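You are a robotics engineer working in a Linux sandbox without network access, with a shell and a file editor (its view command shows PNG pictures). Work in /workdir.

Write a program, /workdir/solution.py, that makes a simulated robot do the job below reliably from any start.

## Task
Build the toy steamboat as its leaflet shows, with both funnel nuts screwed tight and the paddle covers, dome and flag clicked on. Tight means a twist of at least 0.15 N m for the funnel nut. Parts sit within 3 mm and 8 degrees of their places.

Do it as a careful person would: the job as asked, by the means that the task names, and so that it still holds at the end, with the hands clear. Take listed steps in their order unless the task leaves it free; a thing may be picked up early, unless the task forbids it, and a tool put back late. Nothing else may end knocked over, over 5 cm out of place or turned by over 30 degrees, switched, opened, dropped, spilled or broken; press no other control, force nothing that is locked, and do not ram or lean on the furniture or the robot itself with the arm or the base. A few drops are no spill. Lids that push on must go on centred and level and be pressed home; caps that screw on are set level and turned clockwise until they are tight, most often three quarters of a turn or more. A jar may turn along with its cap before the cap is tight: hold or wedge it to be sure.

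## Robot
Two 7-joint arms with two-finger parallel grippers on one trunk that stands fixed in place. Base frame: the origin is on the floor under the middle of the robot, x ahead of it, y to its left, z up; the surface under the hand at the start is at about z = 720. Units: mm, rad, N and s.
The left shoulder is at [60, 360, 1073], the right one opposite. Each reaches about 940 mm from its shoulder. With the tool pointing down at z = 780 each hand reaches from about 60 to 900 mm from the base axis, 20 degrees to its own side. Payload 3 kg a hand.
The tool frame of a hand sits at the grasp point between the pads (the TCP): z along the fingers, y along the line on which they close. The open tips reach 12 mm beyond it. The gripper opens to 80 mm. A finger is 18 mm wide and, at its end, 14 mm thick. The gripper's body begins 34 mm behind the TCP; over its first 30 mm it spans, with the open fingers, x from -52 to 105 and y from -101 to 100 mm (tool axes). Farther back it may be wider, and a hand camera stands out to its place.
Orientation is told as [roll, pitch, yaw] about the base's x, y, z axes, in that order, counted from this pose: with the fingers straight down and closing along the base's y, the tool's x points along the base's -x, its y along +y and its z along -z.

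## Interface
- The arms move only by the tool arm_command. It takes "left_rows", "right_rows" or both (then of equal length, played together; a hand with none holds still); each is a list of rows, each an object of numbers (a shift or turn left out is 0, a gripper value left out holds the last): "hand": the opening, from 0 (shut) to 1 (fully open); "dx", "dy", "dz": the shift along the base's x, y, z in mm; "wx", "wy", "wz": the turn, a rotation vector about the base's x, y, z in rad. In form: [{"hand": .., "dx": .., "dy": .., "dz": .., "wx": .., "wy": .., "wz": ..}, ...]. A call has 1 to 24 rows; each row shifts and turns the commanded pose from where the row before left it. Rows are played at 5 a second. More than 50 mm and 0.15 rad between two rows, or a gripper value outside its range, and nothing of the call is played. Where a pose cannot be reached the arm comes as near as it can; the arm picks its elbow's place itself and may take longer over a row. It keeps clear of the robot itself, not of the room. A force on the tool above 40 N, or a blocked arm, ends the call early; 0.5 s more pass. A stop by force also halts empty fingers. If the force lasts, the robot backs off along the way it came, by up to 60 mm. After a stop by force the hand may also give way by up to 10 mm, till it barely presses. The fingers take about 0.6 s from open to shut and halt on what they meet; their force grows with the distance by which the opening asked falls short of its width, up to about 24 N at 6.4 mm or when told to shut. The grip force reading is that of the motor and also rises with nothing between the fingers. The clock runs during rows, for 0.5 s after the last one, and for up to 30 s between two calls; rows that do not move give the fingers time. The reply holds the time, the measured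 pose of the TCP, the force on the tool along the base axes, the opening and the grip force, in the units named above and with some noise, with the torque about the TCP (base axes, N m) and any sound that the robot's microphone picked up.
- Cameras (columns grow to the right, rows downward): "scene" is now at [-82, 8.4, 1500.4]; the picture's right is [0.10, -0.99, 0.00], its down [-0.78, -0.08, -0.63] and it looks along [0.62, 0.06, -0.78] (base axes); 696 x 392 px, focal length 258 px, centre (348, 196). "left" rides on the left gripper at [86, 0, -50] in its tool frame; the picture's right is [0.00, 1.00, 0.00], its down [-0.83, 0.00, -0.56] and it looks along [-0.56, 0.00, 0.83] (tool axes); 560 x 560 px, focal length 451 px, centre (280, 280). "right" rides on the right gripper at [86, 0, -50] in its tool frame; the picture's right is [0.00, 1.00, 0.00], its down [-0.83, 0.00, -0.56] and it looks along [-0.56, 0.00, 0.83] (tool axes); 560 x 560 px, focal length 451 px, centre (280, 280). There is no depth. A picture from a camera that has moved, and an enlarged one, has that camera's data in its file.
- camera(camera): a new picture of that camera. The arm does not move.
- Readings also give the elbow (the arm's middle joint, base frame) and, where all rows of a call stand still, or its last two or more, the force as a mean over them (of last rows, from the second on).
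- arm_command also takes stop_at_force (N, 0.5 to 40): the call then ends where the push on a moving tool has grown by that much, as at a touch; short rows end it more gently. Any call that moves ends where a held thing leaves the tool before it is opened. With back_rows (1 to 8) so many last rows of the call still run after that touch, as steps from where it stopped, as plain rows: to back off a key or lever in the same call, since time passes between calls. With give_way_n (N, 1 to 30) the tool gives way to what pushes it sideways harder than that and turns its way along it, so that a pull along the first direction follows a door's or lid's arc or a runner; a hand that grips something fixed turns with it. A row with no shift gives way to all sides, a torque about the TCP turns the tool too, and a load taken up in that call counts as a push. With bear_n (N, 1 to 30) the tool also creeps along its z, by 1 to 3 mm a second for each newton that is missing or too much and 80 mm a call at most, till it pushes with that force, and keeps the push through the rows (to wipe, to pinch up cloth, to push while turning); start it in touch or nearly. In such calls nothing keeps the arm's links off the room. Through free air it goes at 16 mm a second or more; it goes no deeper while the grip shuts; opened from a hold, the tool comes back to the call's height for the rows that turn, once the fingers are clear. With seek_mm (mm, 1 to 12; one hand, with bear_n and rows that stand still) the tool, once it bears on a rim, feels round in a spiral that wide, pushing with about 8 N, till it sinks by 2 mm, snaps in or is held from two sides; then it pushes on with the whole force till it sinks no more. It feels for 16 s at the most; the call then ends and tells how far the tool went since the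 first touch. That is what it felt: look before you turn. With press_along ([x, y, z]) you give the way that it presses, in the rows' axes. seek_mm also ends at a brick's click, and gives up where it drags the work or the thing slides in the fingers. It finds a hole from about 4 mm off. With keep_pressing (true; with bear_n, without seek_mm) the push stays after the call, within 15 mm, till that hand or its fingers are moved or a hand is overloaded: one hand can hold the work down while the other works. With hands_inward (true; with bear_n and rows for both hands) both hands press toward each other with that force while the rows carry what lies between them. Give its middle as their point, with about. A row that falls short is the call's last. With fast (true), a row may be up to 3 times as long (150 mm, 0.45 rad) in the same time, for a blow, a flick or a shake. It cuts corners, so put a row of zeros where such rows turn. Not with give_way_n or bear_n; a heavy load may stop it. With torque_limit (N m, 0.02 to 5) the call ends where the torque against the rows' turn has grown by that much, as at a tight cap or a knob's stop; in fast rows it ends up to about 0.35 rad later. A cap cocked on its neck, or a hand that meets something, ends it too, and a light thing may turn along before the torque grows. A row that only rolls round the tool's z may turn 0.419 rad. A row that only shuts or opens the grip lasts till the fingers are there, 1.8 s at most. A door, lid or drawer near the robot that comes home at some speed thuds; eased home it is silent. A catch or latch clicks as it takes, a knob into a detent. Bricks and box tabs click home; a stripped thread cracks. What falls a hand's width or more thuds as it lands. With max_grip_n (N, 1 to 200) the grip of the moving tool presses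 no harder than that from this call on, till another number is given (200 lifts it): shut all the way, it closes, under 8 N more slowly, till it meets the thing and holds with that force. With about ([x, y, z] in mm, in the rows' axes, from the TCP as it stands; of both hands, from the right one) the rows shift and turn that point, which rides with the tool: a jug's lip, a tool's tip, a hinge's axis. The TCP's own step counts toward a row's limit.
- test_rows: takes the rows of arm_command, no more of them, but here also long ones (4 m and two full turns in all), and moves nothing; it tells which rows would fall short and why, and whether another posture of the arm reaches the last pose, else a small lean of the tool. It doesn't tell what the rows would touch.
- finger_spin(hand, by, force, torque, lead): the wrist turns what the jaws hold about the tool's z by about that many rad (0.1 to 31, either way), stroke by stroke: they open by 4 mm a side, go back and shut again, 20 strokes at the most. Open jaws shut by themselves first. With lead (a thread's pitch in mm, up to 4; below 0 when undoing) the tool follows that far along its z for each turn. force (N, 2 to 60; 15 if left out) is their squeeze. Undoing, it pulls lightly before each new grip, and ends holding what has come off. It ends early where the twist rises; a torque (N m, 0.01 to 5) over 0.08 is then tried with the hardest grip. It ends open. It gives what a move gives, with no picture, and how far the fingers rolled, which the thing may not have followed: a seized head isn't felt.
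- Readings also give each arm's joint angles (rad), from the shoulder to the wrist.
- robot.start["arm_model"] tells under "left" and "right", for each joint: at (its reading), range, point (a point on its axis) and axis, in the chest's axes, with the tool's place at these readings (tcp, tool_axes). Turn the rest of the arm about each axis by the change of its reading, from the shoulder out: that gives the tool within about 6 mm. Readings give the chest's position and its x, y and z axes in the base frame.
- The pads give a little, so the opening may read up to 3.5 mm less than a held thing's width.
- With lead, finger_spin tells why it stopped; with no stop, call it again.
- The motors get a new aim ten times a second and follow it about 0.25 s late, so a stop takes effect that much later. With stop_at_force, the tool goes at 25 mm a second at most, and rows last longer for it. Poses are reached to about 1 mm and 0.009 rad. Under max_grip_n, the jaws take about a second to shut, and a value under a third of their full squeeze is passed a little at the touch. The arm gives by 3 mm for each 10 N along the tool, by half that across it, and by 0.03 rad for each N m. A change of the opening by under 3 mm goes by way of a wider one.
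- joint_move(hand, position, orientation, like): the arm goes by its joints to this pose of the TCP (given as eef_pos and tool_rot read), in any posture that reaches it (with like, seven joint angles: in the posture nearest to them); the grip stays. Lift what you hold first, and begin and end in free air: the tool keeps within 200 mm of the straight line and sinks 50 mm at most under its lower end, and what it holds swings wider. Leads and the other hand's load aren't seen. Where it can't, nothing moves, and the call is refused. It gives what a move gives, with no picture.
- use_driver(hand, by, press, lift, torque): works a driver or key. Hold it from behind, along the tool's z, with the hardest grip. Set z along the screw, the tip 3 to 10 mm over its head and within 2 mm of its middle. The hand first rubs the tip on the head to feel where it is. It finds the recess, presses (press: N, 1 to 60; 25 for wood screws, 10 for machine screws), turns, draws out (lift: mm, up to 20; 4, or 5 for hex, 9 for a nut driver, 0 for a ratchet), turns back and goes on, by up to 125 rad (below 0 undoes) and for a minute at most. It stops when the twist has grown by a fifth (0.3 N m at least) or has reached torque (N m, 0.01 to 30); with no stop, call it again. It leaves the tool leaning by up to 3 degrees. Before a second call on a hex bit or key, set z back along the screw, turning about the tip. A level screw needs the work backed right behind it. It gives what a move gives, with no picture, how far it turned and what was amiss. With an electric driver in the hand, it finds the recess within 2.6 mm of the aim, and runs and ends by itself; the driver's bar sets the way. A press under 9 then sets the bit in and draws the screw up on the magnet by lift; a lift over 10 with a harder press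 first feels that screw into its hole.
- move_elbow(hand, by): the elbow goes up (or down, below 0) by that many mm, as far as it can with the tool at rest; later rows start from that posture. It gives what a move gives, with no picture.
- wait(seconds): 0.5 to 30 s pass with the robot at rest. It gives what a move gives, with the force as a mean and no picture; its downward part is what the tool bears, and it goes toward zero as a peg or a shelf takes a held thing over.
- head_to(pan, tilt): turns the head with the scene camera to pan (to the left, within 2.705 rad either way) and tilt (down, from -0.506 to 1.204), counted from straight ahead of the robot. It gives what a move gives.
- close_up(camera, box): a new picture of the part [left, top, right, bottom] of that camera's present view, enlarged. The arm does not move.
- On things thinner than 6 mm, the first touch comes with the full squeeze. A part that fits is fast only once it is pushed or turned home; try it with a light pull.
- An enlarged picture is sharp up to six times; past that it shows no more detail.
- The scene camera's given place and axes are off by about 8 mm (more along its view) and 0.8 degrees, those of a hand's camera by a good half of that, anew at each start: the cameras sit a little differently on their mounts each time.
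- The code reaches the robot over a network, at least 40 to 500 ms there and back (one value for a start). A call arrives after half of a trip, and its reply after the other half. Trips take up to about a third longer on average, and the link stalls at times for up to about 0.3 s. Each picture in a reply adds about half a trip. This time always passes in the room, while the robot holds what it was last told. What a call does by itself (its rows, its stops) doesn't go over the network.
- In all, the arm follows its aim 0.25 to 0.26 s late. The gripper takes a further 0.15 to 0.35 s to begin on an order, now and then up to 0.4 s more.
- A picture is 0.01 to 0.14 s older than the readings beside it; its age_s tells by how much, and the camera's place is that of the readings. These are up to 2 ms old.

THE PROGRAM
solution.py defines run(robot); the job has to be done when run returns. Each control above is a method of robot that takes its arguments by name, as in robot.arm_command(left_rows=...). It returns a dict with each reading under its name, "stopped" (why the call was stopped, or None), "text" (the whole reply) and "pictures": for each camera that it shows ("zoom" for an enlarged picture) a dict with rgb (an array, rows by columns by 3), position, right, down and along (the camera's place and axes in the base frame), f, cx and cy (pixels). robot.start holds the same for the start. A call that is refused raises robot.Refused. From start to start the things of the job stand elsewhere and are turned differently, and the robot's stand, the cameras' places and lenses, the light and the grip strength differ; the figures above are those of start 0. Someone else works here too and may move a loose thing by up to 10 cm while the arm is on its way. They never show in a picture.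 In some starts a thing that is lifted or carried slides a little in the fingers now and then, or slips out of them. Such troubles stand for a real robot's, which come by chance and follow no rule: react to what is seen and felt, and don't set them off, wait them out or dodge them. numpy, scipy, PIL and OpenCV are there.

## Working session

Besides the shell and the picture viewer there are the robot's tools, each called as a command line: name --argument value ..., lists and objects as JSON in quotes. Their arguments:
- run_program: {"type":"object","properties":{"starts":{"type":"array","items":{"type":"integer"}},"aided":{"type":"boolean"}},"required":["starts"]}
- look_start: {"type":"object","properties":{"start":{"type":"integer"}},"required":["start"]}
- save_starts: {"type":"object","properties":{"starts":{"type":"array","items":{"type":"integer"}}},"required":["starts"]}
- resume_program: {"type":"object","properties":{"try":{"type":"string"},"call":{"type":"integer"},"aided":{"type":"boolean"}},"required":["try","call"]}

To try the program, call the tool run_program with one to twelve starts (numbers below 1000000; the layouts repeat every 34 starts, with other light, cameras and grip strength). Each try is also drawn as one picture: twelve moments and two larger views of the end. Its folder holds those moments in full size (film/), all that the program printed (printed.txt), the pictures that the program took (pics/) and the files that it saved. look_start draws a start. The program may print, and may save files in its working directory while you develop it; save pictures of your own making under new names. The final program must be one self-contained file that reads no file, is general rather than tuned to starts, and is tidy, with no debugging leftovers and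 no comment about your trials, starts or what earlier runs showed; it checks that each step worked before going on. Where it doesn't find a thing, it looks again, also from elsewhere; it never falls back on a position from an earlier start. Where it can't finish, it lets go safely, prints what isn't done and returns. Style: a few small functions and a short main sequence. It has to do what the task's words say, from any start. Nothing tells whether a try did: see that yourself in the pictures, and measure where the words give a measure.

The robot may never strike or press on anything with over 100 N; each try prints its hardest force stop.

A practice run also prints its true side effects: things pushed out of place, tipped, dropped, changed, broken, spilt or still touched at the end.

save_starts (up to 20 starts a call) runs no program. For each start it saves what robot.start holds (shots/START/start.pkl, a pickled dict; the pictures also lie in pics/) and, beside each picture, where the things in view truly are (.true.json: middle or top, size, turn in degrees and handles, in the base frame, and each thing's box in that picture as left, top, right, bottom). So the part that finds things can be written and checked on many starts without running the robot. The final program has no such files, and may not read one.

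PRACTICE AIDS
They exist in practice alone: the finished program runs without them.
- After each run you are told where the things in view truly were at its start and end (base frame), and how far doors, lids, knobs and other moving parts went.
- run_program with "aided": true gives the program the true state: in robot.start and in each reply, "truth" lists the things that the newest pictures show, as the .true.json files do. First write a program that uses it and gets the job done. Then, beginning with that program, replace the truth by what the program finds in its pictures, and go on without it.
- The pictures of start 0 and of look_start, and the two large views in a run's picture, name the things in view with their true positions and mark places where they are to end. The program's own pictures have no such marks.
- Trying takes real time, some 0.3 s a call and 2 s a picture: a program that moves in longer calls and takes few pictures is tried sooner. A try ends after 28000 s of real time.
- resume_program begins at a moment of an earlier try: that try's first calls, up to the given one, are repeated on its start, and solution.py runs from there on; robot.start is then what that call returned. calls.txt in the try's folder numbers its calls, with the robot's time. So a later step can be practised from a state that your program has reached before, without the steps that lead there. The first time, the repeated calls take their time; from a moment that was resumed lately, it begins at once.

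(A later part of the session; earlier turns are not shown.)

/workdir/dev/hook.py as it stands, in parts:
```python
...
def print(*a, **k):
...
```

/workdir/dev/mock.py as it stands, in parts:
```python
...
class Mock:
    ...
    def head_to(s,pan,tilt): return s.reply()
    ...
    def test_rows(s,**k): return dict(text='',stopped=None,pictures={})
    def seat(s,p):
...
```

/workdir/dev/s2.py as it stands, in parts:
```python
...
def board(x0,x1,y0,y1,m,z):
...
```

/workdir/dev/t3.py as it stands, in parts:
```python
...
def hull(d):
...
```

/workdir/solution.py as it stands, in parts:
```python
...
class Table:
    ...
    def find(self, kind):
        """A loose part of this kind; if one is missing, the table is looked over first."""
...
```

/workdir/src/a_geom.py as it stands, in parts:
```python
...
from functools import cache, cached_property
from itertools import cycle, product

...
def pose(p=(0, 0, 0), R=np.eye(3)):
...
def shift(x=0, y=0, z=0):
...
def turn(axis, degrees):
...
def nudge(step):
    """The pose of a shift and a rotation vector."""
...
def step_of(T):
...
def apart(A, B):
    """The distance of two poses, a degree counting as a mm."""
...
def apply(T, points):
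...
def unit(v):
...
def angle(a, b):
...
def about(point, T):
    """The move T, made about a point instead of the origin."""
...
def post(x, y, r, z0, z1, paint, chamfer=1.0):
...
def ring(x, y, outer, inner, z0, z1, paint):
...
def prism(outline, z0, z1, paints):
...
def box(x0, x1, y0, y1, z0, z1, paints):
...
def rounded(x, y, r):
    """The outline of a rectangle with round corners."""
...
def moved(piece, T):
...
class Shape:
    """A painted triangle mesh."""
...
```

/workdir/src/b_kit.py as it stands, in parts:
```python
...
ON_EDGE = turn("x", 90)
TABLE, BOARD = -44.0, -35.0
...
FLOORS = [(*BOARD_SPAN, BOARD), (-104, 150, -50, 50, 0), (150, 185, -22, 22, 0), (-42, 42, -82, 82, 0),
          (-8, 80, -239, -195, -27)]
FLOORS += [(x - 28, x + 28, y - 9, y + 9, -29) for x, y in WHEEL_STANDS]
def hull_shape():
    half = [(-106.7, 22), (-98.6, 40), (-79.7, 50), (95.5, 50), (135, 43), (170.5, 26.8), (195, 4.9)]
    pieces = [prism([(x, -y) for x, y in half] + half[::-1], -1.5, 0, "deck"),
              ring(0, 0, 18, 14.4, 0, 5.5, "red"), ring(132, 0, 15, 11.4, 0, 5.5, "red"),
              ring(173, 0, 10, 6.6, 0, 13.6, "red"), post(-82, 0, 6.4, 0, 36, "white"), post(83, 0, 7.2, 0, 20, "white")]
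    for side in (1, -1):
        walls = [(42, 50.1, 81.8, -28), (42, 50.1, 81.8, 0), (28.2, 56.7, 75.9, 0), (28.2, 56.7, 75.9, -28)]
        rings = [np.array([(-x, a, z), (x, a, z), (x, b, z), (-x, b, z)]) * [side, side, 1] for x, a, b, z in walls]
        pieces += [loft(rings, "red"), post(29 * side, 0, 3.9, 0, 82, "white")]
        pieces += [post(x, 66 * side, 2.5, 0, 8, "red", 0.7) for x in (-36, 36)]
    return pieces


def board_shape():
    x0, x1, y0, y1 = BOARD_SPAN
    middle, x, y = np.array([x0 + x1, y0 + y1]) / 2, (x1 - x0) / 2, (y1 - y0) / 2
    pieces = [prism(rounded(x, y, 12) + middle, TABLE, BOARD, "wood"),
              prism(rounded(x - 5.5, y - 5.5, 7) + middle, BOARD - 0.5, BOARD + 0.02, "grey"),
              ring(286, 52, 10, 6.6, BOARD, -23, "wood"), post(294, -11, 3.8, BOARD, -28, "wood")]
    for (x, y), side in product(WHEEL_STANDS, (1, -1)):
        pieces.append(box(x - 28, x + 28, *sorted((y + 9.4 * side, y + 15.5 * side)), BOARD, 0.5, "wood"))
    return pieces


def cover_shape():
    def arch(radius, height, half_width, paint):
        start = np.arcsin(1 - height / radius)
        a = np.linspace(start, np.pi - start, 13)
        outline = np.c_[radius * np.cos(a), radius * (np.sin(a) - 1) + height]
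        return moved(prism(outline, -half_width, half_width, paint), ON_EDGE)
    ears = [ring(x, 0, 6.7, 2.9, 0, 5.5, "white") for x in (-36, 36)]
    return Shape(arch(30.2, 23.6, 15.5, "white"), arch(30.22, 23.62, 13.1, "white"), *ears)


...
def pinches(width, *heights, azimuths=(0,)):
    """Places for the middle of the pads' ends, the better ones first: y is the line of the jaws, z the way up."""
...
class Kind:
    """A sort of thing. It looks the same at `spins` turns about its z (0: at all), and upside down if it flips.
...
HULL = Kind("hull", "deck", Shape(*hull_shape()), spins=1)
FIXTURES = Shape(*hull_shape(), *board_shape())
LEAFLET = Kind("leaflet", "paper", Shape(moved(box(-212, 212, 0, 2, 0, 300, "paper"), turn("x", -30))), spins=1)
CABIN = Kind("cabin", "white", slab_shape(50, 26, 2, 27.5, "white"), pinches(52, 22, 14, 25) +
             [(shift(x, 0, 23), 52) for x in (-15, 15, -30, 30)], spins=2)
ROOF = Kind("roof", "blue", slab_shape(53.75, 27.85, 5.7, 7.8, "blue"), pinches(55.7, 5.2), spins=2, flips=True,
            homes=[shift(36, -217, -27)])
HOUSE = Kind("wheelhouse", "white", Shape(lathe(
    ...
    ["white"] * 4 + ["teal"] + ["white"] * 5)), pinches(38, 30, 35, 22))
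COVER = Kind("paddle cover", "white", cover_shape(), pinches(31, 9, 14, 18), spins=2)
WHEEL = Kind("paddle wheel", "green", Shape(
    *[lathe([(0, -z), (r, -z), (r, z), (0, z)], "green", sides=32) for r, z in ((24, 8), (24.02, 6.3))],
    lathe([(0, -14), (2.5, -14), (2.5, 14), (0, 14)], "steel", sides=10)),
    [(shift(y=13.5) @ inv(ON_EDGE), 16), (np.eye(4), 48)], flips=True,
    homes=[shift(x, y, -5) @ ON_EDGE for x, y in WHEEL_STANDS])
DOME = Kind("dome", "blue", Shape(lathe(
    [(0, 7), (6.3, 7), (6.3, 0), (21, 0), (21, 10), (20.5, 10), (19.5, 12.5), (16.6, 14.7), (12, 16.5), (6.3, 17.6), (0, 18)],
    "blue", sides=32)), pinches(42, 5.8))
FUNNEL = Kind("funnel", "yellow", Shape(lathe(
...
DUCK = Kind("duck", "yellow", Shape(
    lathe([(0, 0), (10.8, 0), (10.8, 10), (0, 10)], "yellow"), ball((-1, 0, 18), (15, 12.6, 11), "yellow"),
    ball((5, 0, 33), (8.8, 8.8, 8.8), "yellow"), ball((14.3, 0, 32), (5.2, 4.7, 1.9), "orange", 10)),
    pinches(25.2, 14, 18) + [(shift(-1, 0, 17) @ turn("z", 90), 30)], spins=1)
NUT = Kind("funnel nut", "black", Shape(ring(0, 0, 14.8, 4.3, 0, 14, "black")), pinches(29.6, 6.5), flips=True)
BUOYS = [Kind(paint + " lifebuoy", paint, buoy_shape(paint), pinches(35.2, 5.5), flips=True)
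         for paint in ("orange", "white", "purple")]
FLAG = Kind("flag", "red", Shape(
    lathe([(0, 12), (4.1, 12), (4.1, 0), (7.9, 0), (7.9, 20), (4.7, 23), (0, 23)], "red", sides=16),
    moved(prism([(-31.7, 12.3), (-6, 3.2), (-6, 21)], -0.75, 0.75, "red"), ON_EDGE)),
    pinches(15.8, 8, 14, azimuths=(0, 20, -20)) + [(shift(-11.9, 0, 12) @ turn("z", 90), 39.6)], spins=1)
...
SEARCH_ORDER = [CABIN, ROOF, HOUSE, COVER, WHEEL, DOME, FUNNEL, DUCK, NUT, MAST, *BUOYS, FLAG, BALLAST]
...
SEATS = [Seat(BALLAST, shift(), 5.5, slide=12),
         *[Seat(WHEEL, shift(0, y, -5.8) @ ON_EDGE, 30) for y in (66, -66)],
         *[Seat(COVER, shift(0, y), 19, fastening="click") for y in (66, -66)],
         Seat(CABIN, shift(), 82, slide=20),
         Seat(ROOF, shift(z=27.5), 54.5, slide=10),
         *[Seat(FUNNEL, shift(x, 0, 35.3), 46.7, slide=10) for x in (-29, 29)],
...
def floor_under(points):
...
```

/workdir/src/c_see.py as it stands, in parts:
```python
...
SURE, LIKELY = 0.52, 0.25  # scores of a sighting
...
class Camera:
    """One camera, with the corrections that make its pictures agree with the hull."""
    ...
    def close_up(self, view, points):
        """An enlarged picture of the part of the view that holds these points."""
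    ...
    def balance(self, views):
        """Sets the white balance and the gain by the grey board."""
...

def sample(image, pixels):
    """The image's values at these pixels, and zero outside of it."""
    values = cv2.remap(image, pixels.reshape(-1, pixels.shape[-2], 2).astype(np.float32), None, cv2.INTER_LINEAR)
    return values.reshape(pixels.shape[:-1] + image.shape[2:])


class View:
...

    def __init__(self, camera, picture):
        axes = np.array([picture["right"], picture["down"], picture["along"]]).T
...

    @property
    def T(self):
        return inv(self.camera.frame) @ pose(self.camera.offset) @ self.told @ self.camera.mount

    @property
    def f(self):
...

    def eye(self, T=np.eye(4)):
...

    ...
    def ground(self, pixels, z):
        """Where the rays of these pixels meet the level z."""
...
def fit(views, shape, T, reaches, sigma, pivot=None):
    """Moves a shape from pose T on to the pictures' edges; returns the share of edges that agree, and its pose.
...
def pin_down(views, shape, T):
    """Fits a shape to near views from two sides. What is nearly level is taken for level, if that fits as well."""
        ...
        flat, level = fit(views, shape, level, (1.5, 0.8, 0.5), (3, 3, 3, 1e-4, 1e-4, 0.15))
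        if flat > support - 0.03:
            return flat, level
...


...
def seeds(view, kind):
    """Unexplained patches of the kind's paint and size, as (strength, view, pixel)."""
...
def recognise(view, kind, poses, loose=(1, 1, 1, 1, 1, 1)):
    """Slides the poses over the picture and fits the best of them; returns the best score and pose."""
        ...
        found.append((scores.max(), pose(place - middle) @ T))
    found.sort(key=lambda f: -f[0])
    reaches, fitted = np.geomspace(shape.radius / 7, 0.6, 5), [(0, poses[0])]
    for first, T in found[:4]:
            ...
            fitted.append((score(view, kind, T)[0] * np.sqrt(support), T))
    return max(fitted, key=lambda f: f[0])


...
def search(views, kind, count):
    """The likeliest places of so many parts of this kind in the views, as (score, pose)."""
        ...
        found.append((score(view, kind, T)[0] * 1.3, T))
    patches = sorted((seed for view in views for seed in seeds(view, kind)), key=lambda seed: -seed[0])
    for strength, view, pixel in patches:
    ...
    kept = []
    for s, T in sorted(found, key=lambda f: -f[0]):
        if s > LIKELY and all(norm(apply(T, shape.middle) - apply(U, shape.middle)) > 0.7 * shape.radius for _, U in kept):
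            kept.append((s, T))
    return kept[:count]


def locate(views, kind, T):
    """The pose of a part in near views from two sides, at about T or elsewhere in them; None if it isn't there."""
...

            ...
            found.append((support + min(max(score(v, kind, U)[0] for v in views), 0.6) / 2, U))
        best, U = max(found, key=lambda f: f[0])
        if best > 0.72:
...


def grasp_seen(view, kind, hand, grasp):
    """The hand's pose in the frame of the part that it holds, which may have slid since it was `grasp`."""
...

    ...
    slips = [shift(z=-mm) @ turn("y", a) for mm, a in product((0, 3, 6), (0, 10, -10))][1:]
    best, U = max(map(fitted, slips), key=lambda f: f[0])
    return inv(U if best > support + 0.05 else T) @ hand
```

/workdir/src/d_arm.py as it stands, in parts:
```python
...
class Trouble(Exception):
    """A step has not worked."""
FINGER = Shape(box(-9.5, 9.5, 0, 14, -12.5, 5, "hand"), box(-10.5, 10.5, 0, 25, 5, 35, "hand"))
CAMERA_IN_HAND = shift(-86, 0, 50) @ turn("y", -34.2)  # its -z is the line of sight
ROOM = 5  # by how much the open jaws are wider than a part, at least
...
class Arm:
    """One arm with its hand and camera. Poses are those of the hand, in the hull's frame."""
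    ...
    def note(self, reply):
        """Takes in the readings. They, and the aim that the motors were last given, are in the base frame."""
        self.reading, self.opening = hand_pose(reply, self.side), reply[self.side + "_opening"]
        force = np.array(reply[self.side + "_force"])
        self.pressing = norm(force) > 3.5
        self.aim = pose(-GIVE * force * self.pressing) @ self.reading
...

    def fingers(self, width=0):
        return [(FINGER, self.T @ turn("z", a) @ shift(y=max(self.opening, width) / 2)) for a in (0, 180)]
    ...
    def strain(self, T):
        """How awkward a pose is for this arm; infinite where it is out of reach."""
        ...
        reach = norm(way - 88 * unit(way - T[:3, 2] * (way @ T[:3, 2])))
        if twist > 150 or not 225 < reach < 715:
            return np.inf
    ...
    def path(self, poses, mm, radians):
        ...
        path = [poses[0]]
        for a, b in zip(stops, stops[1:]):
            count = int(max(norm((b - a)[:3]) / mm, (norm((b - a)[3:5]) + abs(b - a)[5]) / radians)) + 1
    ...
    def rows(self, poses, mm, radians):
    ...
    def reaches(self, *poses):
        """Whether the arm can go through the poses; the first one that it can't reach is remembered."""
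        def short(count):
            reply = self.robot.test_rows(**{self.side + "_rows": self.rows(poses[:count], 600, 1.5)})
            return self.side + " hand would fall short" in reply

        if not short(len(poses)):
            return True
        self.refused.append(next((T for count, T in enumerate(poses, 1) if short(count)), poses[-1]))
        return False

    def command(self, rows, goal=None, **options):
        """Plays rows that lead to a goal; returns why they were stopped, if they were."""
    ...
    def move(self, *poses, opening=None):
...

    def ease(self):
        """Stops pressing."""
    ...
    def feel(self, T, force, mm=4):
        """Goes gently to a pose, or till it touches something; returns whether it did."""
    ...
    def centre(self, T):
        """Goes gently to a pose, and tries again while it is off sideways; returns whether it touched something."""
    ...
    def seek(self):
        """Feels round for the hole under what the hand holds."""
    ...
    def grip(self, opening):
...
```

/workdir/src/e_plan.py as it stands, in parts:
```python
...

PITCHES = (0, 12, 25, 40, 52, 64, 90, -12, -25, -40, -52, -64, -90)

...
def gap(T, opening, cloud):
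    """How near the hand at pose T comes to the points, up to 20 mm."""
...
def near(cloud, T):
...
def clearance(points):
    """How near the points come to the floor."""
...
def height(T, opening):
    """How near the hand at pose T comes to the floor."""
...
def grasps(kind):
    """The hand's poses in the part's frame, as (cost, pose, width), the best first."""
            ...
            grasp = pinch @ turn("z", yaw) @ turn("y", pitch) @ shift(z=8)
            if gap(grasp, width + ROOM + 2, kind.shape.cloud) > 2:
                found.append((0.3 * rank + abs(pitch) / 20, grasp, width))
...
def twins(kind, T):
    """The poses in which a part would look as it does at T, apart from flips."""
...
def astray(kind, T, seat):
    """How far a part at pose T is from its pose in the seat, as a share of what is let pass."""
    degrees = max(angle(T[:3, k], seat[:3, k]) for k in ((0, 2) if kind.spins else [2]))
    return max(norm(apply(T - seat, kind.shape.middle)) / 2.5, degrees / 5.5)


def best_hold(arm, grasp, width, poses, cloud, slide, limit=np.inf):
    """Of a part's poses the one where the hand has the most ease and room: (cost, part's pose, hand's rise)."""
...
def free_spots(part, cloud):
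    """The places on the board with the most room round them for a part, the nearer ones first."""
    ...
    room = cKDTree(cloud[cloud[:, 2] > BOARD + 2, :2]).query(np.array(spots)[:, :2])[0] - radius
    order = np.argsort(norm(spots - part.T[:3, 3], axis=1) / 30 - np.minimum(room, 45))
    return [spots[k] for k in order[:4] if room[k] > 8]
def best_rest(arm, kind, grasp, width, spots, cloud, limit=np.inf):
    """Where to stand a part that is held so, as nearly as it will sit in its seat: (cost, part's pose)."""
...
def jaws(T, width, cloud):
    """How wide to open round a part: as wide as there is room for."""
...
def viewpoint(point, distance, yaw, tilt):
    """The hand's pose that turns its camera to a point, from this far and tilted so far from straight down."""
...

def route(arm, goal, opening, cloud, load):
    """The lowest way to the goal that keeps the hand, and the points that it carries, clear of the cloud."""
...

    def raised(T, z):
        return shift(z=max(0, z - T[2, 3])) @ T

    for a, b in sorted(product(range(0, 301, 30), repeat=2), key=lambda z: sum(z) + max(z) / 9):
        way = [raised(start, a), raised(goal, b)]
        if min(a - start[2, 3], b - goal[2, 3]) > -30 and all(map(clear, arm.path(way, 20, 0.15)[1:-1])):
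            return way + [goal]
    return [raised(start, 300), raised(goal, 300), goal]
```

View /workdir/m.png

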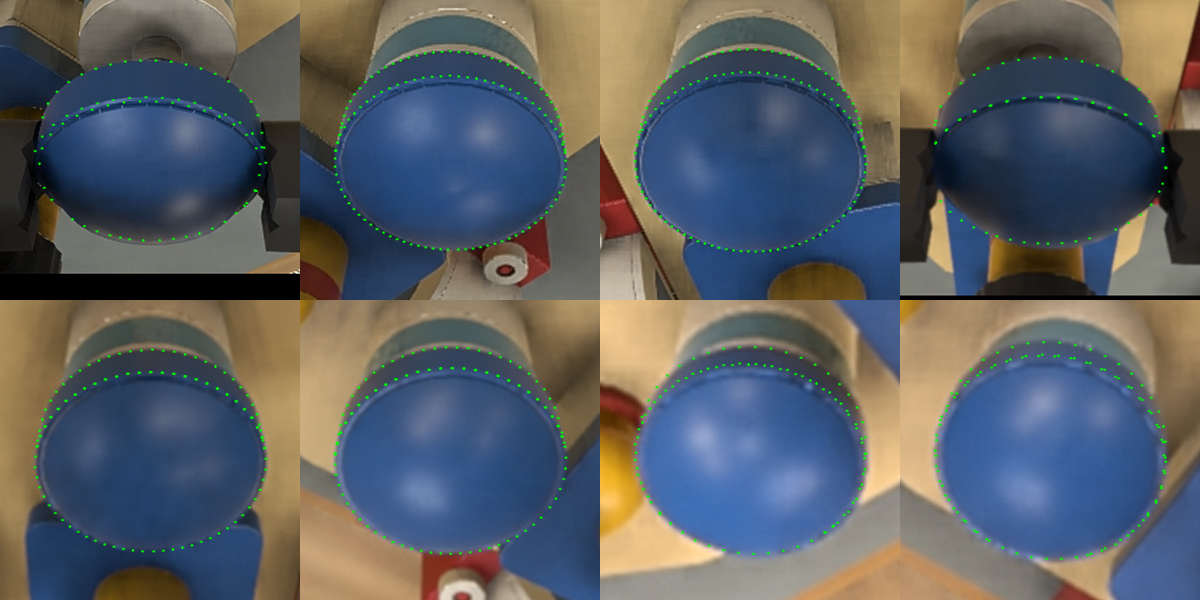

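```bash
cd /workdir && rm -rf /tmp/src_v2 && cp -r src /tmp/src_v2 && python - <<'E'
import re
def sub(f,*pairs):
    s=open(f).read()
    for a,b in zip(pairs[::2],pairs[1::2]):
        assert s.count(a)==1,(f,a,s.count(a)); s=s.replace(a,b)
    open(f,'w').write(s)
sub('src/b_kit.py',
"(-8, 80, -239, -195, -27)]","(-12, 82, -236, -199, -27.5)]",
'''              ring(173, 0, 10, 6.6, 0, 13.6, "red"), post(-82, 0, 6.4, 0, 36, "white"), post(83, 0, 7.2, 0, 20, "white")]
''','''              ring(173, 0, 10, 6.6, 0, 13.6, "red"),
              post(-82, 0, 6.4, 0, 36, "white"), post(83, 0, 7.2, 0, 20, "white")]
''',
'''    pieces = [prism(rounded(x, y, 12) + middle, TABLE, BOARD, "wood"),
              prism(rounded(x - 5.5, y - 5.5, 7) + middle, BOARD - 0.5, BOARD + 0.02, "grey"),
              ring(286, 52, 10, 6.6, BOARD, -23, "wood"), post(294, -11, 3.8, BOARD, -28, "wood")]
''','''    return [prism(rounded(x, y, 12) + middle, TABLE, BOARD, "wood"),
            prism(rounded(x - 5.5, y - 5.5, 7) + middle, BOARD - 0.5, BOARD + 0.02, "grey")]


def holders_shape():
    pieces = [ring(286, 52, 10, 6.6, BOARD, -23, "wood"), post(294, -11, 3.8, BOARD, -28, "wood")]
    pieces += [box(x - 3, x + 3, -235.5, -199.5, BOARD, -28, "wood") for x in (-8.4, 78.5)]
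''',
'''    return Shape(arch(30.2, 23.6, 15.5, "white"), arch(30.22, 23.62, 13.1, "white"), *ears)''',
'''    return Shape(arch(30.2, 23.6, 15.5), arch(30.22, 23.62, 13.1), moved(arch(16.5, 11.1, 15.55), shift(z=2.5)), *ears)''',
"def arch(radius, height, half_width, paint):","def arch(radius, height, half_width):",
"-half_width, half_width, paint), ON_EDGE)",'-half_width, half_width, "white"), ON_EDGE)',
'''FIXTURES = Shape(*hull_shape(), *board_shape())
LEAFLET = Kind("leaflet", "paper", Shape(moved(box(-212, 212, 0, 2, 0, 300, "paper"), turn("x", -30))), spins=1)
''','''PLATE, HOLDERS = Shape(*board_shape()), Shape(*holders_shape())
FIXTURES = Shape(*hull_shape(), *board_shape(), *holders_shape())
LEAFLET = Kind("leaflet", "paper", Shape(
    moved(prism([(0, 0), (150, 0), (150, 260)], -212, 212, "paper"), turn("xz", (90, 90)))), spins=1)
''',
"homes=[shift(36, -217, -27)])","homes=[shift(35.5, -217, -27.5)])",
'''cover_shape(), pinches(31, 9, 14, 18), spins=2)''','''cover_shape(),
             pinches(31, 9, 14, 18) + [(shift(x, 0, 5), 13.4) for x in (-42, 42)], spins=2)''',
"((24, 8), (24.02, 6.3))","((23, 8), (23.02, 6.3))",
"[(shift(y=13.5) @ inv(ON_EDGE), 16), (np.eye(4), 48)]","[(shift(y=14) @ inv(ON_EDGE), 16), (np.eye(4), 46)]",
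"shift(x, y, -5) @ ON_EDGE","shift(x, y, -5.4) @ ON_EDGE",
'''    [(0, 7), (6.3, 7), (6.3, 0), (21, 0), (21, 10), (20.5, 10), (19.5, 12.5), (16.6, 14.7), (12, 16.5), (6.3, 17.6), (0, 18)],
    "blue", sides=32)), pinches(42, 5.8))''',
'''    [(0, 7), (6.3, 7), (6.3, 0), (21.8, 0), (21.8, 9)] +
    [(20.8 * np.cos(a), 9 + 9 * np.sin(a)) for a in np.radians([0, 20, 38, 55, 72, 90])], "blue", sides=32)),
    pinches(43.6, 5.5))''',
'''    pinches(25.2, 14, 18) + [(shift(-1, 0, 17) @ turn("z", 90), 30)], spins=1)''',
'''    pinches(25.2, 14, 18) + pinches(26.5, 17, azimuths=(30, -30)) + pinches(29.3, 17, azimuths=(60, -60, 90)), spins=1)''',
"@ ON_EDGE, 30) for y","@ ON_EDGE, 30, slide=4) for y",
)
sub('src/c_see.py',
'''        if s > LIKELY and all(norm(apply(T, shape.middle) - apply(U, shape.middle)) > 0.7 * shape.radius for _, U in kept):
''','''        if s > LIKELY and all(norm(apply(T - U, shape.middle)) > 0.7 * shape.radius for _, U in kept):
''',
'''        if flat > support - 0.03:''','''        if flat > support - (0.03 if abs(spare) > 0.08 else 0.07):''',
'''    return inv(U if best > support + 0.05 else T) @ hand
''','''    T = U if best > support + 0.05 else T
    unseen = 0 if kind.spins else step_of(grasp @ inv(hand) @ T)[5]  # A round part may as well not have turned.
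    return turn("z", np.degrees(unseen)) @ inv(T) @ hand
''')
sub('src/d_arm.py',
'''        force = np.array(reply[self.side + "_force"])
''','''        self.wound = np.abs(reply[self.side + "_joint angles"])[[2, 4]].max() > 0.9
        force = np.array(reply[self.side + "_force"])
''',
'''    def fingers(self''','''    @property
    def home(self):
        return shift(-150 * self.sign, -130, 220) @ turn("z", 90 - 45 * self.sign)

    def fingers(self''',
"twist > 150 or","twist > 160 or",
'''        """Whether the arm can go through the poses; the first one that it can't reach is remembered."""
        def short(count):
            reply = self.robot.test_rows(**{self.side + "_rows": self.rows(poses[:count], 600, 1.5)})
            return self.side + " hand would fall short" in reply

        if not short(len(poses)):
            return True
        self.refused.append(next((T for count, T in enumerate(poses, 1) if short(count)), poses[-1]))
        return False
''','''        reply = self.robot.test_rows(**{self.side + "_rows": self.rows(poses, 600, 1.5)})
        return self.side + " hand would fall short" not in reply

    def manages(self, *stages):
        """Whether the arm gets through these lists of poses; if not, it refuses the end of the first that fails."""
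        if self.reaches(*chain(*stages)):
            return True
        self.refused += [stage[-1] for k, stage in enumerate(stages, 1) if not self.reaches(*chain(*stages[:k]))][:1]
        return False
''',
'''    def ease(self):''','''    def swing(self, T):
        """Goes by the joints to a pose high over the table, ending with the elbow up."""
        T = self.camera.frame @ T
        x, y, _ = T[:3, 3] - self.shoulder
        self.note(self.robot.joint_move(hand=self.side, position=T[:3, 3].tolist(),
                                        orientation=Rotation.from_matrix(T[:3, :3]).as_euler("xyz").tolist(),
                                        like=[float(-self.sign * np.arctan2(y, x)), 0, 0, 2.3, 0, 1, -0.8]))

    def ease(self):''')
sub('src/a_geom.py',"from itertools import cycle, product","from itertools import chain, cycle, product")
sub('src/e_plan.py',
"PITCHES = (0, 12, 25, 40, 52, 64, 90, -12, -25, -40, -52, -64, -90)",
"PITCHES = [0] + [sign * a for a in (12, 25, 40, 52, 64, 90, 116, 132, 150) for sign in (1, -1)]",
"            if gap(grasp, width + ROOM + 2, kind.shape.cloud) > 2:","            if (abs(pitch) <= 90 or not kind.flips) and gap(grasp, width + ROOM + 2, kind.shape.cloud) > 2:",
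'''    """How far a part at pose T is from its pose in the seat, as a share of what is let pass."""
    degrees = max(angle(T[:3, k], seat[:3, k]) for k in ((0, 2) if kind.spins else [2]))
    return max(norm(apply(T - seat, kind.shape.middle)) / 2.5, degrees / 5.5)
''','''    """How far a part at pose T is from its pose in the seat, as a share of what is let pass."""
    tilt, spin = (angle(T[:3, k], seat[:3, k]) for k in (2, 0))
    degrees = max(min(tilt, 180 - tilt) if kind.flips else tilt, (0, spin, min(spin, 180 - spin))[kind.spins])
    return max(norm(apply(T - seat, kind.shape.middle)) / 2.7, degrees / 6.5)
''',
"axis=1) / 30 - np.minimum(room, 45))","axis=1) / 20 - np.minimum(room, 65))",
'''def route(''','''def raised(T, z):
    return shift(z=max(0, z - T[2, 3])) @ T


def lookout(arm, point, opening, cloud, other=None):
    """A free pose from which the hand's camera sees a point from near, and from another side than from `other`."""
    def sight(T):
        return unit((T @ CAMERA_IN_HAND)[:3, 3] - point)

    def cost(T):
        turning = 0 if other is None else angle(T[:3, 0], other[:3, 0])
        return min(arm.strain(T), 50) + T[2, 3] / 60 + turning / 100

    poses = [viewpoint(point, *how) for how in product((150, 190, 250), range(0, 360, 15), (34, 55))]
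    poses = sorted((T for T in poses if other is None or angle(sight(T), sight(other)) > 29), key=cost)
    return next((T for T in poses if min(gap(T, opening, cloud), height(T, opening)) > 14), poses[0])


def route(''',
'''    def raised(T, z):
        return shift(z=max(0, z - T[2, 3])) @ T

    for a, b''','''    for a, b''')
E
cat > src/f_job.py <<'E'
# ---------------------------------------------------------------- the table

@dataclass(eq=False)
class Part:
    kind: Kind
    T: np.ndarray
    seat: Seat = None  # once it is seen to sit there

    @property
    def middle(self):
        return apply(self.T, self.kind.shape.middle)


class Table:
    """What is known of the things on the table, and the looks that tell it."""

    def __init__(self, robot):
        frame = shift(600, 0, 764) @ turn("z", -90)
        self.robot, self.head = robot, Camera(robot, "scene", frame)
        self.arms = [Arm(robot, side, frame) for side in ("right", "left")]
        self.hull, self.parts, self.leaflet = Part(HULL, np.eye(4)), [], None
        self.busy = None  # the arm that is over the table
        self.held = self.grasp = self.width = None  # its part, its pose in the part's frame, the width it pinches

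    def loose(self):
        return [part for part in self.parts if not part.seat]

    def missing(self, kind):
        return sum(seat.kind is kind for seat in SEATS) - sum(part.kind is kind for part in self.parts)

    def at(self, seat):
        return self.hull.T @ seat.T

    def things(self, *but):
        parts = [(part.kind.shape, part.T) for part in (self.hull, *self.parts) if part not in but]
        return [(LEAFLET.shape, self.leaflet), (HOLDERS, np.eye(4))] + parts

    def cloud(self, *but):
        return np.concatenate([apply(T, shape.cloud[::9 if shape is LEAFLET.shape else 1])
                               for shape, T in self.things(*but)])

    def way(self, arm, goal, opening=None):
        load = apply(inv(self.grasp), self.held.kind.shape.cloud[::3]) if self.held else np.zeros((0, 3))
        return route(arm, goal, max(arm.opening, opening or 0), self.cloud(self.held), load)

    def unwind(self, arm, goal):
        """Takes a hand up, and by the joints to a goal, for an arm winds itself up as it follows rows."""
        way = self.way(arm, arm.home)
        arm.command(arm.rows(way if arm.reaches(*way) else [raised(arm.T, 220)], 45, 0.14))
        arm.swing(goal)

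    def use(self, arm):
        """Makes room for an arm, or with None for the head's view."""
        if self.busy not in (None, arm):
            self.unwind(self.busy, self.busy.parking)
        self.busy = arm

    def travel(self, arm, goal, opening=None):
        self.use(arm)
        if not arm.reaches(*(way := self.way(arm, goal, opening))):
            self.unwind(arm, arm.home)
            if not arm.manages(way := self.way(arm, goal, opening)):
                raise Trouble(f"the {arm.side} arm does not reach that far")
        arm.move(*way, opening=opening)

    def block(self, views, *but):
        """Tells the views which known things may hide others."""
        for view in views:
            view.blockers = [b for b in view.blockers if b[0] is FINGER] + [(PLATE, np.eye(4))] + self.things(*but)
        return views

    def look(self, arm):
        view = arm.camera.look()
        view.blockers = arm.fingers(self.width if self.held else 0)
        return view

    def look_from(self, arm, poses, opening=None):
        return [self.travel(arm, T, opening) or self.look(arm) for T in poses]

    def find_hull(self):
        for arm in self.arms:
            arm.move(arm.parking)
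        self.robot.head_to(pan=0, tilt=0.8)
        head, wide = self.head, self.head.look()
        head.tint = np.full(3, 150 / np.median(wide.rgb.max(2)))
        for x, y in ((0, 0), (-300, 0), (300, 0), (0, -150), (0, 200)):
            view = head.close_up(wide, list(product((x - 400, x + 400), (y - 220, y + 230), [-15])))
            spots = [pose(view.ground(pixel, 0)) for _, _, pixel in strongest(seeds(view, HULL))[:3]]
            found = [recognise(view, HULL, [T @ turn("z", a) @ shift(-40) for a in range(0, 360, 12)]) for T in spots]
            if found and strongest(found)[0][0] > 0.35:
                break
        else:
            raise Trouble("the hull is not in sight")
        head.frame = head.frame @ strongest(found)[0][1]
        head.calibrate([view], FIXTURES, (6, 4, 3, 2, 1.2, 1))
        head.balance([view])
        for arm in self.arms:
            arm.camera.frame = head.frame
        view = head.close_up(wide, list(product((-400, 450), (60, 330), (TABLE, 120))))
        stands = [shift(x, 150, TABLE) @ turn("z", a) for a in range(-28, 29, 4) for x in (-40, 80)]
        self.leaflet = recognise(view, LEAFLET, stands, (2, 2, 0.01, 0.01, 0.01, 1))[1]
        self.leaflet[1, 3] = max(self.leaflet[1, 3], 122)  # It stands clear of the board.

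    def calibrate(self, arm):
        """Shows the hull to a hand's camera from several sides."""
        camera, views, offsets = arm.camera, [], []
        for x, distance, yaw, tilt in ((40, 340, 5, 35), (20, 290, 80, 50), (40, 320, 165, 20), (20, 230, 90, 10)):
            views += self.look_from(arm, [viewpoint((x, 0, 0), distance, 90 - arm.sign * yaw, tilt)], opening=80)
            offsets.append((arm.reading @ CAMERA_IN_HAND - views[-1].told)[:3, 3])
        camera.offset = np.mean(offsets, 0)
        self.block(views, self.hull)
        _, T = fit(views[:1], HULL.shape, np.eye(4), (20, 14, 10, 7, 5), (25, 25, 10, 0.01, 0.01, 0.03))
        camera.frame = camera.frame @ T
        arm.sight = camera.calibrate(views, HULL.shape, (8, 6, 4, 3, 1.5, 0.8, 0.5, 0.4))
        camera.balance(self.block(views))

    def collect(self, views):
        """Finds the loose parts anew in these views; those on the hull and those that they don't show are kept."""
        old = [part for part in self.loose() if floor_under(part.middle[None])[0] < 0]
        self.parts = [part for part in self.parts if part not in old]
        for kind in SEARCH_ORDER:
            if missing := self.missing(kind):
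                self.parts += [Part(kind, T) for _, T in search(self.block(views), kind, missing)]
        for part in old:
            if self.missing(part.kind) and all(norm(part.middle - other.middle) > 20 for other in self.loose()):
                self.parts.append(part)

    def survey(self):
        """Looks the table over with the head's camera."""
        self.use(None)
        wide = self.head.look()
        self.collect([self.head.close_up(wide, list(product((x, x + 380), (y, y + 290), (TABLE, -10))))
                      for x in (-470, -160, 150) for y in (-310, -70)])

    def sweep(self):
        """Looks the table over with the hands' cameras."""
        views = []
        for x, y in product((350, 130, -90, -310), (-180, 70)):
            arm = self.arms[x < 0]
            poses = [viewpoint((x, y, BOARD), 340, yaw, tilt) for yaw in range(0, 360, 30) for tilt in (15, 25)]
            views += self.look_from(arm, [min(poses, key=arm.strain)], opening=80)
        self.collect(views)

    def refit(self, views, part):
        """Brings a loose part's pose up to date from near views; raises if the part is not there."""
        found = locate(self.block(views, part), part.kind, part.T)
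        if found is None:
            self.parts.remove(part)
            raise Trouble(f"the {part.kind.name} is no longer where it was")
        sunk = -clearance(apply(found, part.kind.shape.corners))
        part.T = shift(z=sunk if 0 < sunk < 4 else 0) @ found

    def follow_hull(self, views):
        """Sees where the hull, which has some play in its cradle, has got to with all that sits on it."""
        freedom = (1, 1, 0.05, 1e-4, 1e-4, 0.006)
        self.hull.T = fit(self.block(views, self.hull), HULL.shape, self.hull.T, (2, 1.2, 0.8, 0.5), freedom)[1]
        for part in self.parts:
            part.T = self.at(part.seat) if part.seat else part.T

    def inspect(self, views, part, seat):
        """Sees whether a part sits in its seat; raises, with its pose brought up to date, if not."""
        self.follow_hull(views)
        shape, end = part.kind.shape, self.at(seat)
        support, T = fit(self.block(views, part), shape, end, (1.5, 0.8, 0.5), (1, 1, 1, 0.02, 0.02, 0.05))
        better, U = strongest(pin_down(views, shape, start) for start in (T, part.T))[0]
        part.T, part.seat = U if better > max(support + 0.04, 0.35) else T, None
        if max(support, better) < 0.22:
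            self.refit(views, part)
        if astray(part.kind, part.T, end) > (2 if seat.fastening else 1):
            raise Trouble(f"the {part.kind.name} does not sit right")
        part.T, part.seat = end, seat


# ---------------------------------------------------------------- the job

@dataclass
class Plan:
    """An arm takes a part that lies at `start` and sets it down in a seat or aside; take and put are its poses."""
    arm: Arm
    width: float
    start: np.ndarray
    take: np.ndarray
    put: np.ndarray
    seat: Seat


class Job(Table):
    """The steps that are done on the table."""

    def open_seats(self):
        return [seat for seat in SEATS if all(part.seat is not seat for part in self.parts)]

    def tried(self, step, *arguments):
        """Does a step; if it meets trouble, tells that and returns None."""
        try:
            return step(*arguments)
        except (Trouble, self.robot.Refused) as trouble:
            print(trouble)

    def plan(self, part, seat, *gone):
        """The easiest way to take a part to its seat or, with no seat, to stand it on a free spot; or None."""
        kind, best, cheapest, cloud = part.kind, None, np.inf, self.cloud(part, *gone)
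        here, there = near(cloud, part.T), near(cloud, seat.T) if seat else free_spots(part, cloud)
        flips = [part.T, part.T @ about(kind.shape.middle, turn("x", 180))][:1 + kind.flips]
        starts = [T for flip in flips for T in twins(kind, flip)]
        for (cost, grasp, width), arm in product(grasps(kind), self.arms):
            cost += 0.3 * (arm is not self.busy) + 12 * max(0, 0.55 - arm.sight)
            if cost > cheapest or seat and seat.fastening == "screw" and grasp[2, 2] < 0.999:
                continue
            take, start, rise = best_hold(arm, grasp, width, starts, here, 4, cheapest - cost)
            if start is None:
                continue
            hand, limit = shift(z=rise) @ start @ grasp, cheapest - cost - take
            grasp = inv(start) @ hand
            if seat:
                put, end, rise = best_hold(arm, grasp, width, twins(kind, self.at(seat)), there, seat.slide, limit)
            else:
                (put, end), rise = best_rest(arm, kind, grasp, width, there, cloud, limit), 0
            if end is not None:
                cheapest, best = cost + take + put, Plan(arm, width, start, hand, shift(z=rise) @ end @ grasp, seat)
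        return best

    def approach(self, part, seat):
        """Brings a hand over a part and sees it from there; returns the plan, or None if no grasp has room."""
        seen = []
        for _ in range(12):
            plan = seat and self.plan(part, seat) or self.plan(part, None)
            if not plan and seen:
                return None
            arm = plan.arm if plan else self.arms[int(part.middle[0] < 20)]
            opening = jaws(plan.take, plan.width, self.cloud(part)) if plan else 80
            hover = plan.take @ shift(z=50) if plan else lookout(arm, part.middle, opening, self.cloud())
            if arm in seen and (apart(arm.T, hover) < 18 or seen.count(arm) > 1):
                self.travel(arm, hover, opening)
                return plan
            self.use(arm)
            if arm.wound and not seen:
                self.unwind(arm, arm.home)
            side = lookout(arm, part.middle, opening, self.cloud(), hover)
            stages = [[hover, plan.take], [raised(plan.take, 90), raised(plan.put, 130), plan.put]] if plan else []
            if arm.manages([side], *stages):
                self.refit(self.look_from(arm, [side, hover], opening), part)
                seen.append(arm)
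        raise Trouble(f"no hand gets over the {part.kind.name}")

    def in_the_way(self, part):
        """The loose neighbour that most likely leaves no room round a part."""
        others = sorted(self.loose(), key=lambda other: norm(other.middle - part.middle))[1:4]
        others = [other for other in others if self.plan(part, None, other)] or others
        if not others or norm(others[0].middle - part.middle) > 150:
            raise Trouble(f"there is no way to grasp the {part.kind.name}")
        return others[0]

    def take(self, part, plan):
        arm, hand, opening = plan.arm, plan.take, plan.arm.opening
        if (arm.centre(hand @ shift(z=30)) or arm.centre(hand)) and apart(arm.T, hand) > 3:
            arm.refused.append(hand)
            raise Trouble(f"the hand met something on its way to the {part.kind.name}")
        # The jaws will centre the part and square it.
        self.grasp = inv(plan.start) @ hand @ nudge(step_of(inv(hand) @ arm.T) * [1, 0, 1, 0, 1, 0])
        arm.grip(0)
        if not -5 < arm.opening - plan.width < 2.5 or arm.feel(shift(z=35) @ arm.T, 7, mm=5) and arm.opening > 3:
            arm.grip(opening)
            raise Trouble(f"the {part.kind.name} could not be picked up")
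        self.held, self.width = part, plan.width
        self.check_jaws()

    def check_jaws(self):
        if self.busy.opening < max(self.width - 9, 0.6 * self.width):
            part, self.held = self.held, None
            self.parts.remove(part)
            raise Trouble(f"the {part.kind.name} slipped out of the fingers")

    def check_grasp(self):
        """Sees how the held part now sits between the fingers, and where the hull is under it."""
        self.check_jaws()
        arm, part = self.busy, self.held
        views = self.block([self.look(arm)], part)
        self.grasp = grasp_seen(views[0], part.kind, arm.T, self.grasp)
        part.T = arm.T @ inv(self.grasp)
        self.follow_hull(views)

    def hover(self, seat):
        """Carries the held part to just over its seat; returns its pose in the seat and how high to let it go."""
        arm = self.busy
        for count in range(5):
            ends, cloud = twins(seat.kind, self.at(seat)), near(self.cloud(self.held), seat.T)
            _, end, rise = best_hold(arm, self.grasp, self.width, ends, cloud, seat.slide)
            off_axis = self.grasp[2, 2] < 0.996 or norm(self.grasp[:2, 3]) > 2.5
            if end is None or off_axis and seat.fastening == "screw":
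                raise Trouble(f"the {seat.kind.name} sits askew in the fingers")
            over = shift(z=max(seat.lead, rise) + 16) @ end @ self.grasp
            if count and apart(arm.T, over) < 7:
                return end, rise
            self.travel(arm, over)
            self.check_grasp()
        raise Trouble(f"the {seat.kind.name} keeps shifting in the fingers")

    def lower(self, seat, end, rise):
        """Feels the held part on to its mate and down; returns whether it went in."""
        arm, home = self.busy, end @ self.grasp
        enough = home[2, 3] + {"screw": 12.2, "click": 3.2, "": rise + 2.5}[seat.fastening]
        arm.centre(shift(z=max(seat.lead + 3, rise)) @ home)
        for may_seek in (True, False):
            while (before := arm.T[2, 3]) > enough or before > home[2, 3] + rise + 1 and not seat.fastening:
                arm.feel(shift(z=rise or -3) @ home, 5, mm=2.5)
                self.check_jaws()
                if arm.T[2, 3] > before - 1:
                    break
            if arm.T[2, 3] < enough:
                return True
            if may_seek:
                arm.seek()
                home[:2, 3] = arm.T[:2, 3]
        return False

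    def click(self):
        """Presses the held part home; returns whether it is fast."""
        arm = self.busy
        for force in (12, 22):
            arm.feel(shift(z=-16) @ arm.T, force, mm=1.5)
            if "snap" in arm.heard:
                return True
        return arm.feel(shift(z=8) @ arm.T, 4, mm=1.5)

    def screw(self, seat):
        """Turns the held nut down its stud; returns whether it came tight."""
        tight = any(self.busy.screw() for _ in range(6))
        self.grasp = inv(self.at(seat)) @ self.busy.T
        return tight

    def let_go(self):
        """Opens the jaws and draws the hand back gently."""
        arm, part, self.held = self.busy, self.held, None
        part.T = arm.T @ inv(self.grasp)
        arm.grip(jaws(arm.T, self.width, self.cloud(part)))
        arm.feel(arm.T @ shift(z=20), 6, mm=3)
        arm.move(arm.T @ shift(z=30))

    def mount(self, seat):
        """Puts the held part in its seat, fastens it and sees that it sits right."""
        arm, part = self.busy, self.held
        for _ in range(3):
            arm.heard = ""
            end, rise = self.hover(seat)
            if self.lower(seat, end, rise) and (seat.fastening != "click" or self.click()):
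                break
            arm.feel(shift(z=end[2, 3] + seat.lead + 10 - (arm.T @ inv(self.grasp))[2, 3]) @ arm.T, 12)
        else:
            raise Trouble(f"the {part.kind.name} does not go home")
        slack = seat.fastening == "screw" and not self.screw(seat)
        self.let_go()
        views = [self.look(arm)] + self.look_from(arm, [lookout(arm, part.middle, arm.opening, self.cloud(), arm.T)])
        if slack:
            self.refit(views, part)
            raise Trouble(f"the {part.kind.name} does not come tight")
        self.inspect(views, part, seat)

    def set_aside(self):
        """Stands the held part on a free spot or, failing that, lowers it where it is."""
        arm, part, cloud = self.busy, self.held, self.cloud(self.held)
        _, end = best_rest(arm, part.kind, self.grasp, self.width, free_spots(part, cloud), cloud)
        if end is not None:
            self.tried(self.travel, arm, shift(z=25) @ end @ self.grasp)
        self.check_jaws()
        arm.feel(shift(z=TABLE - arm.T[2, 3]) @ arm.T, 4, mm=2.5)
        self.let_go()

    def recover(self):
        """Gets the busy hand empty and clear of things after a trouble."""
        if self.busy:
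            self.busy.ease()
            self.busy.feel(raised(self.busy.T, min(self.busy.T[2, 3] + 40, 120)), 10, mm=5)
        if self.held:
            self.check_jaws()
            self.set_aside()

    def advance(self, seat):
        """Mounts a part in the seat, or else stands it or what is in its way elsewhere; raises at a trouble."""
        parts = [part for part in self.loose() if part.kind is seat.kind]
        if not parts:
            raise Trouble(f"the {seat.kind.name} is not in sight")
        part = min(parts, key=lambda part: norm(part.middle - seat.T[:3, 3]))
        plan = self.approach(part, seat) or self.approach(part := self.in_the_way(part), None)
        if not plan:
            raise Trouble(f"there is no room round the {seat.kind.name}")
        self.take(part, plan)
        self.mount(seat) if plan.seat else self.set_aside()
        return True

    def place(self, seat):
        """Gets a part into a seat, looking the table over after each trouble; returns whether it sits there."""
        looks = cycle([self.survey, self.survey, self.sweep])
        for arm in self.arms:
            arm.refused = []
        for _ in range(14):
            if not self.tried(self.advance, seat):
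                self.tried(self.recover)
                self.tried(next(looks))
            if seat not in self.open_seats():
                return True
        return False

    def review(self):
        """Looks once more at the parts that nothing holds down; returns whether they all still sit."""
        arm = max(self.arms, key=lambda arm: arm.sight)
        views = self.look_from(arm, [viewpoint((50, 0, 30), 290, yaw, 30) for yaw in (55, 125)], opening=80)
        for part in [part for part in self.parts if part.kind in (DUCK, DOME, FLAG, BUOYS[-1])]:
            self.tried(self.inspect, views, part, part.seat)
        return not self.open_seats()

    def build(self):
        self.find_hull()
        self.survey()
        for arm in self.arms:
            self.calibrate(arm)
        for _ in range(2):
            if not all(map(self.place, self.open_seats())) or self.review():
                break


def run(robot):
    job = Job(robot)
    job.tried(job.build)
    if job.held:
        job.tried(job.recover)
    job.tried(job.use, None)
    left = [seat.kind.name for seat in job.open_seats()]
    print("Not done: " + ", ".join(left) if left else "The steamboat is built.")
E
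python - <<'E'
import re
f='/workdir/src/c_see.py'; s=open(f).read()
for a,b in [('''def sample(image''','''def strongest(finds):
    """Tuples that begin with a score, the best first."""
    return sorted(finds, key=lambda find: -find[0])


def sample(image'''),
('''    found.sort(key=lambda f: -f[0])
''','''    found = strongest(found)
'''),
("return max(fitted, key=lambda f: f[0])","return strongest(fitted)[0]"),
("sorted((seed for view in views for seed in seeds(view, kind)), key=lambda seed: -seed[0])","strongest(seed for view in views for seed in seeds(view, kind))"),
("in sorted(found, key=lambda f: -f[0]):","in strongest(found):"),
("best, U = max(found, key=lambda f: f[0])","best, U = strongest(found)[0]"),
("best, U = max(map(fitted, slips), key=lambda f: f[0])","best, U = strongest(map(fitted, slips))[0]")]:
    assert s.count(a)==1,a; s=s.replace(a,b)
open(f,'w').write(s)
E
```

```text
(no output)
```

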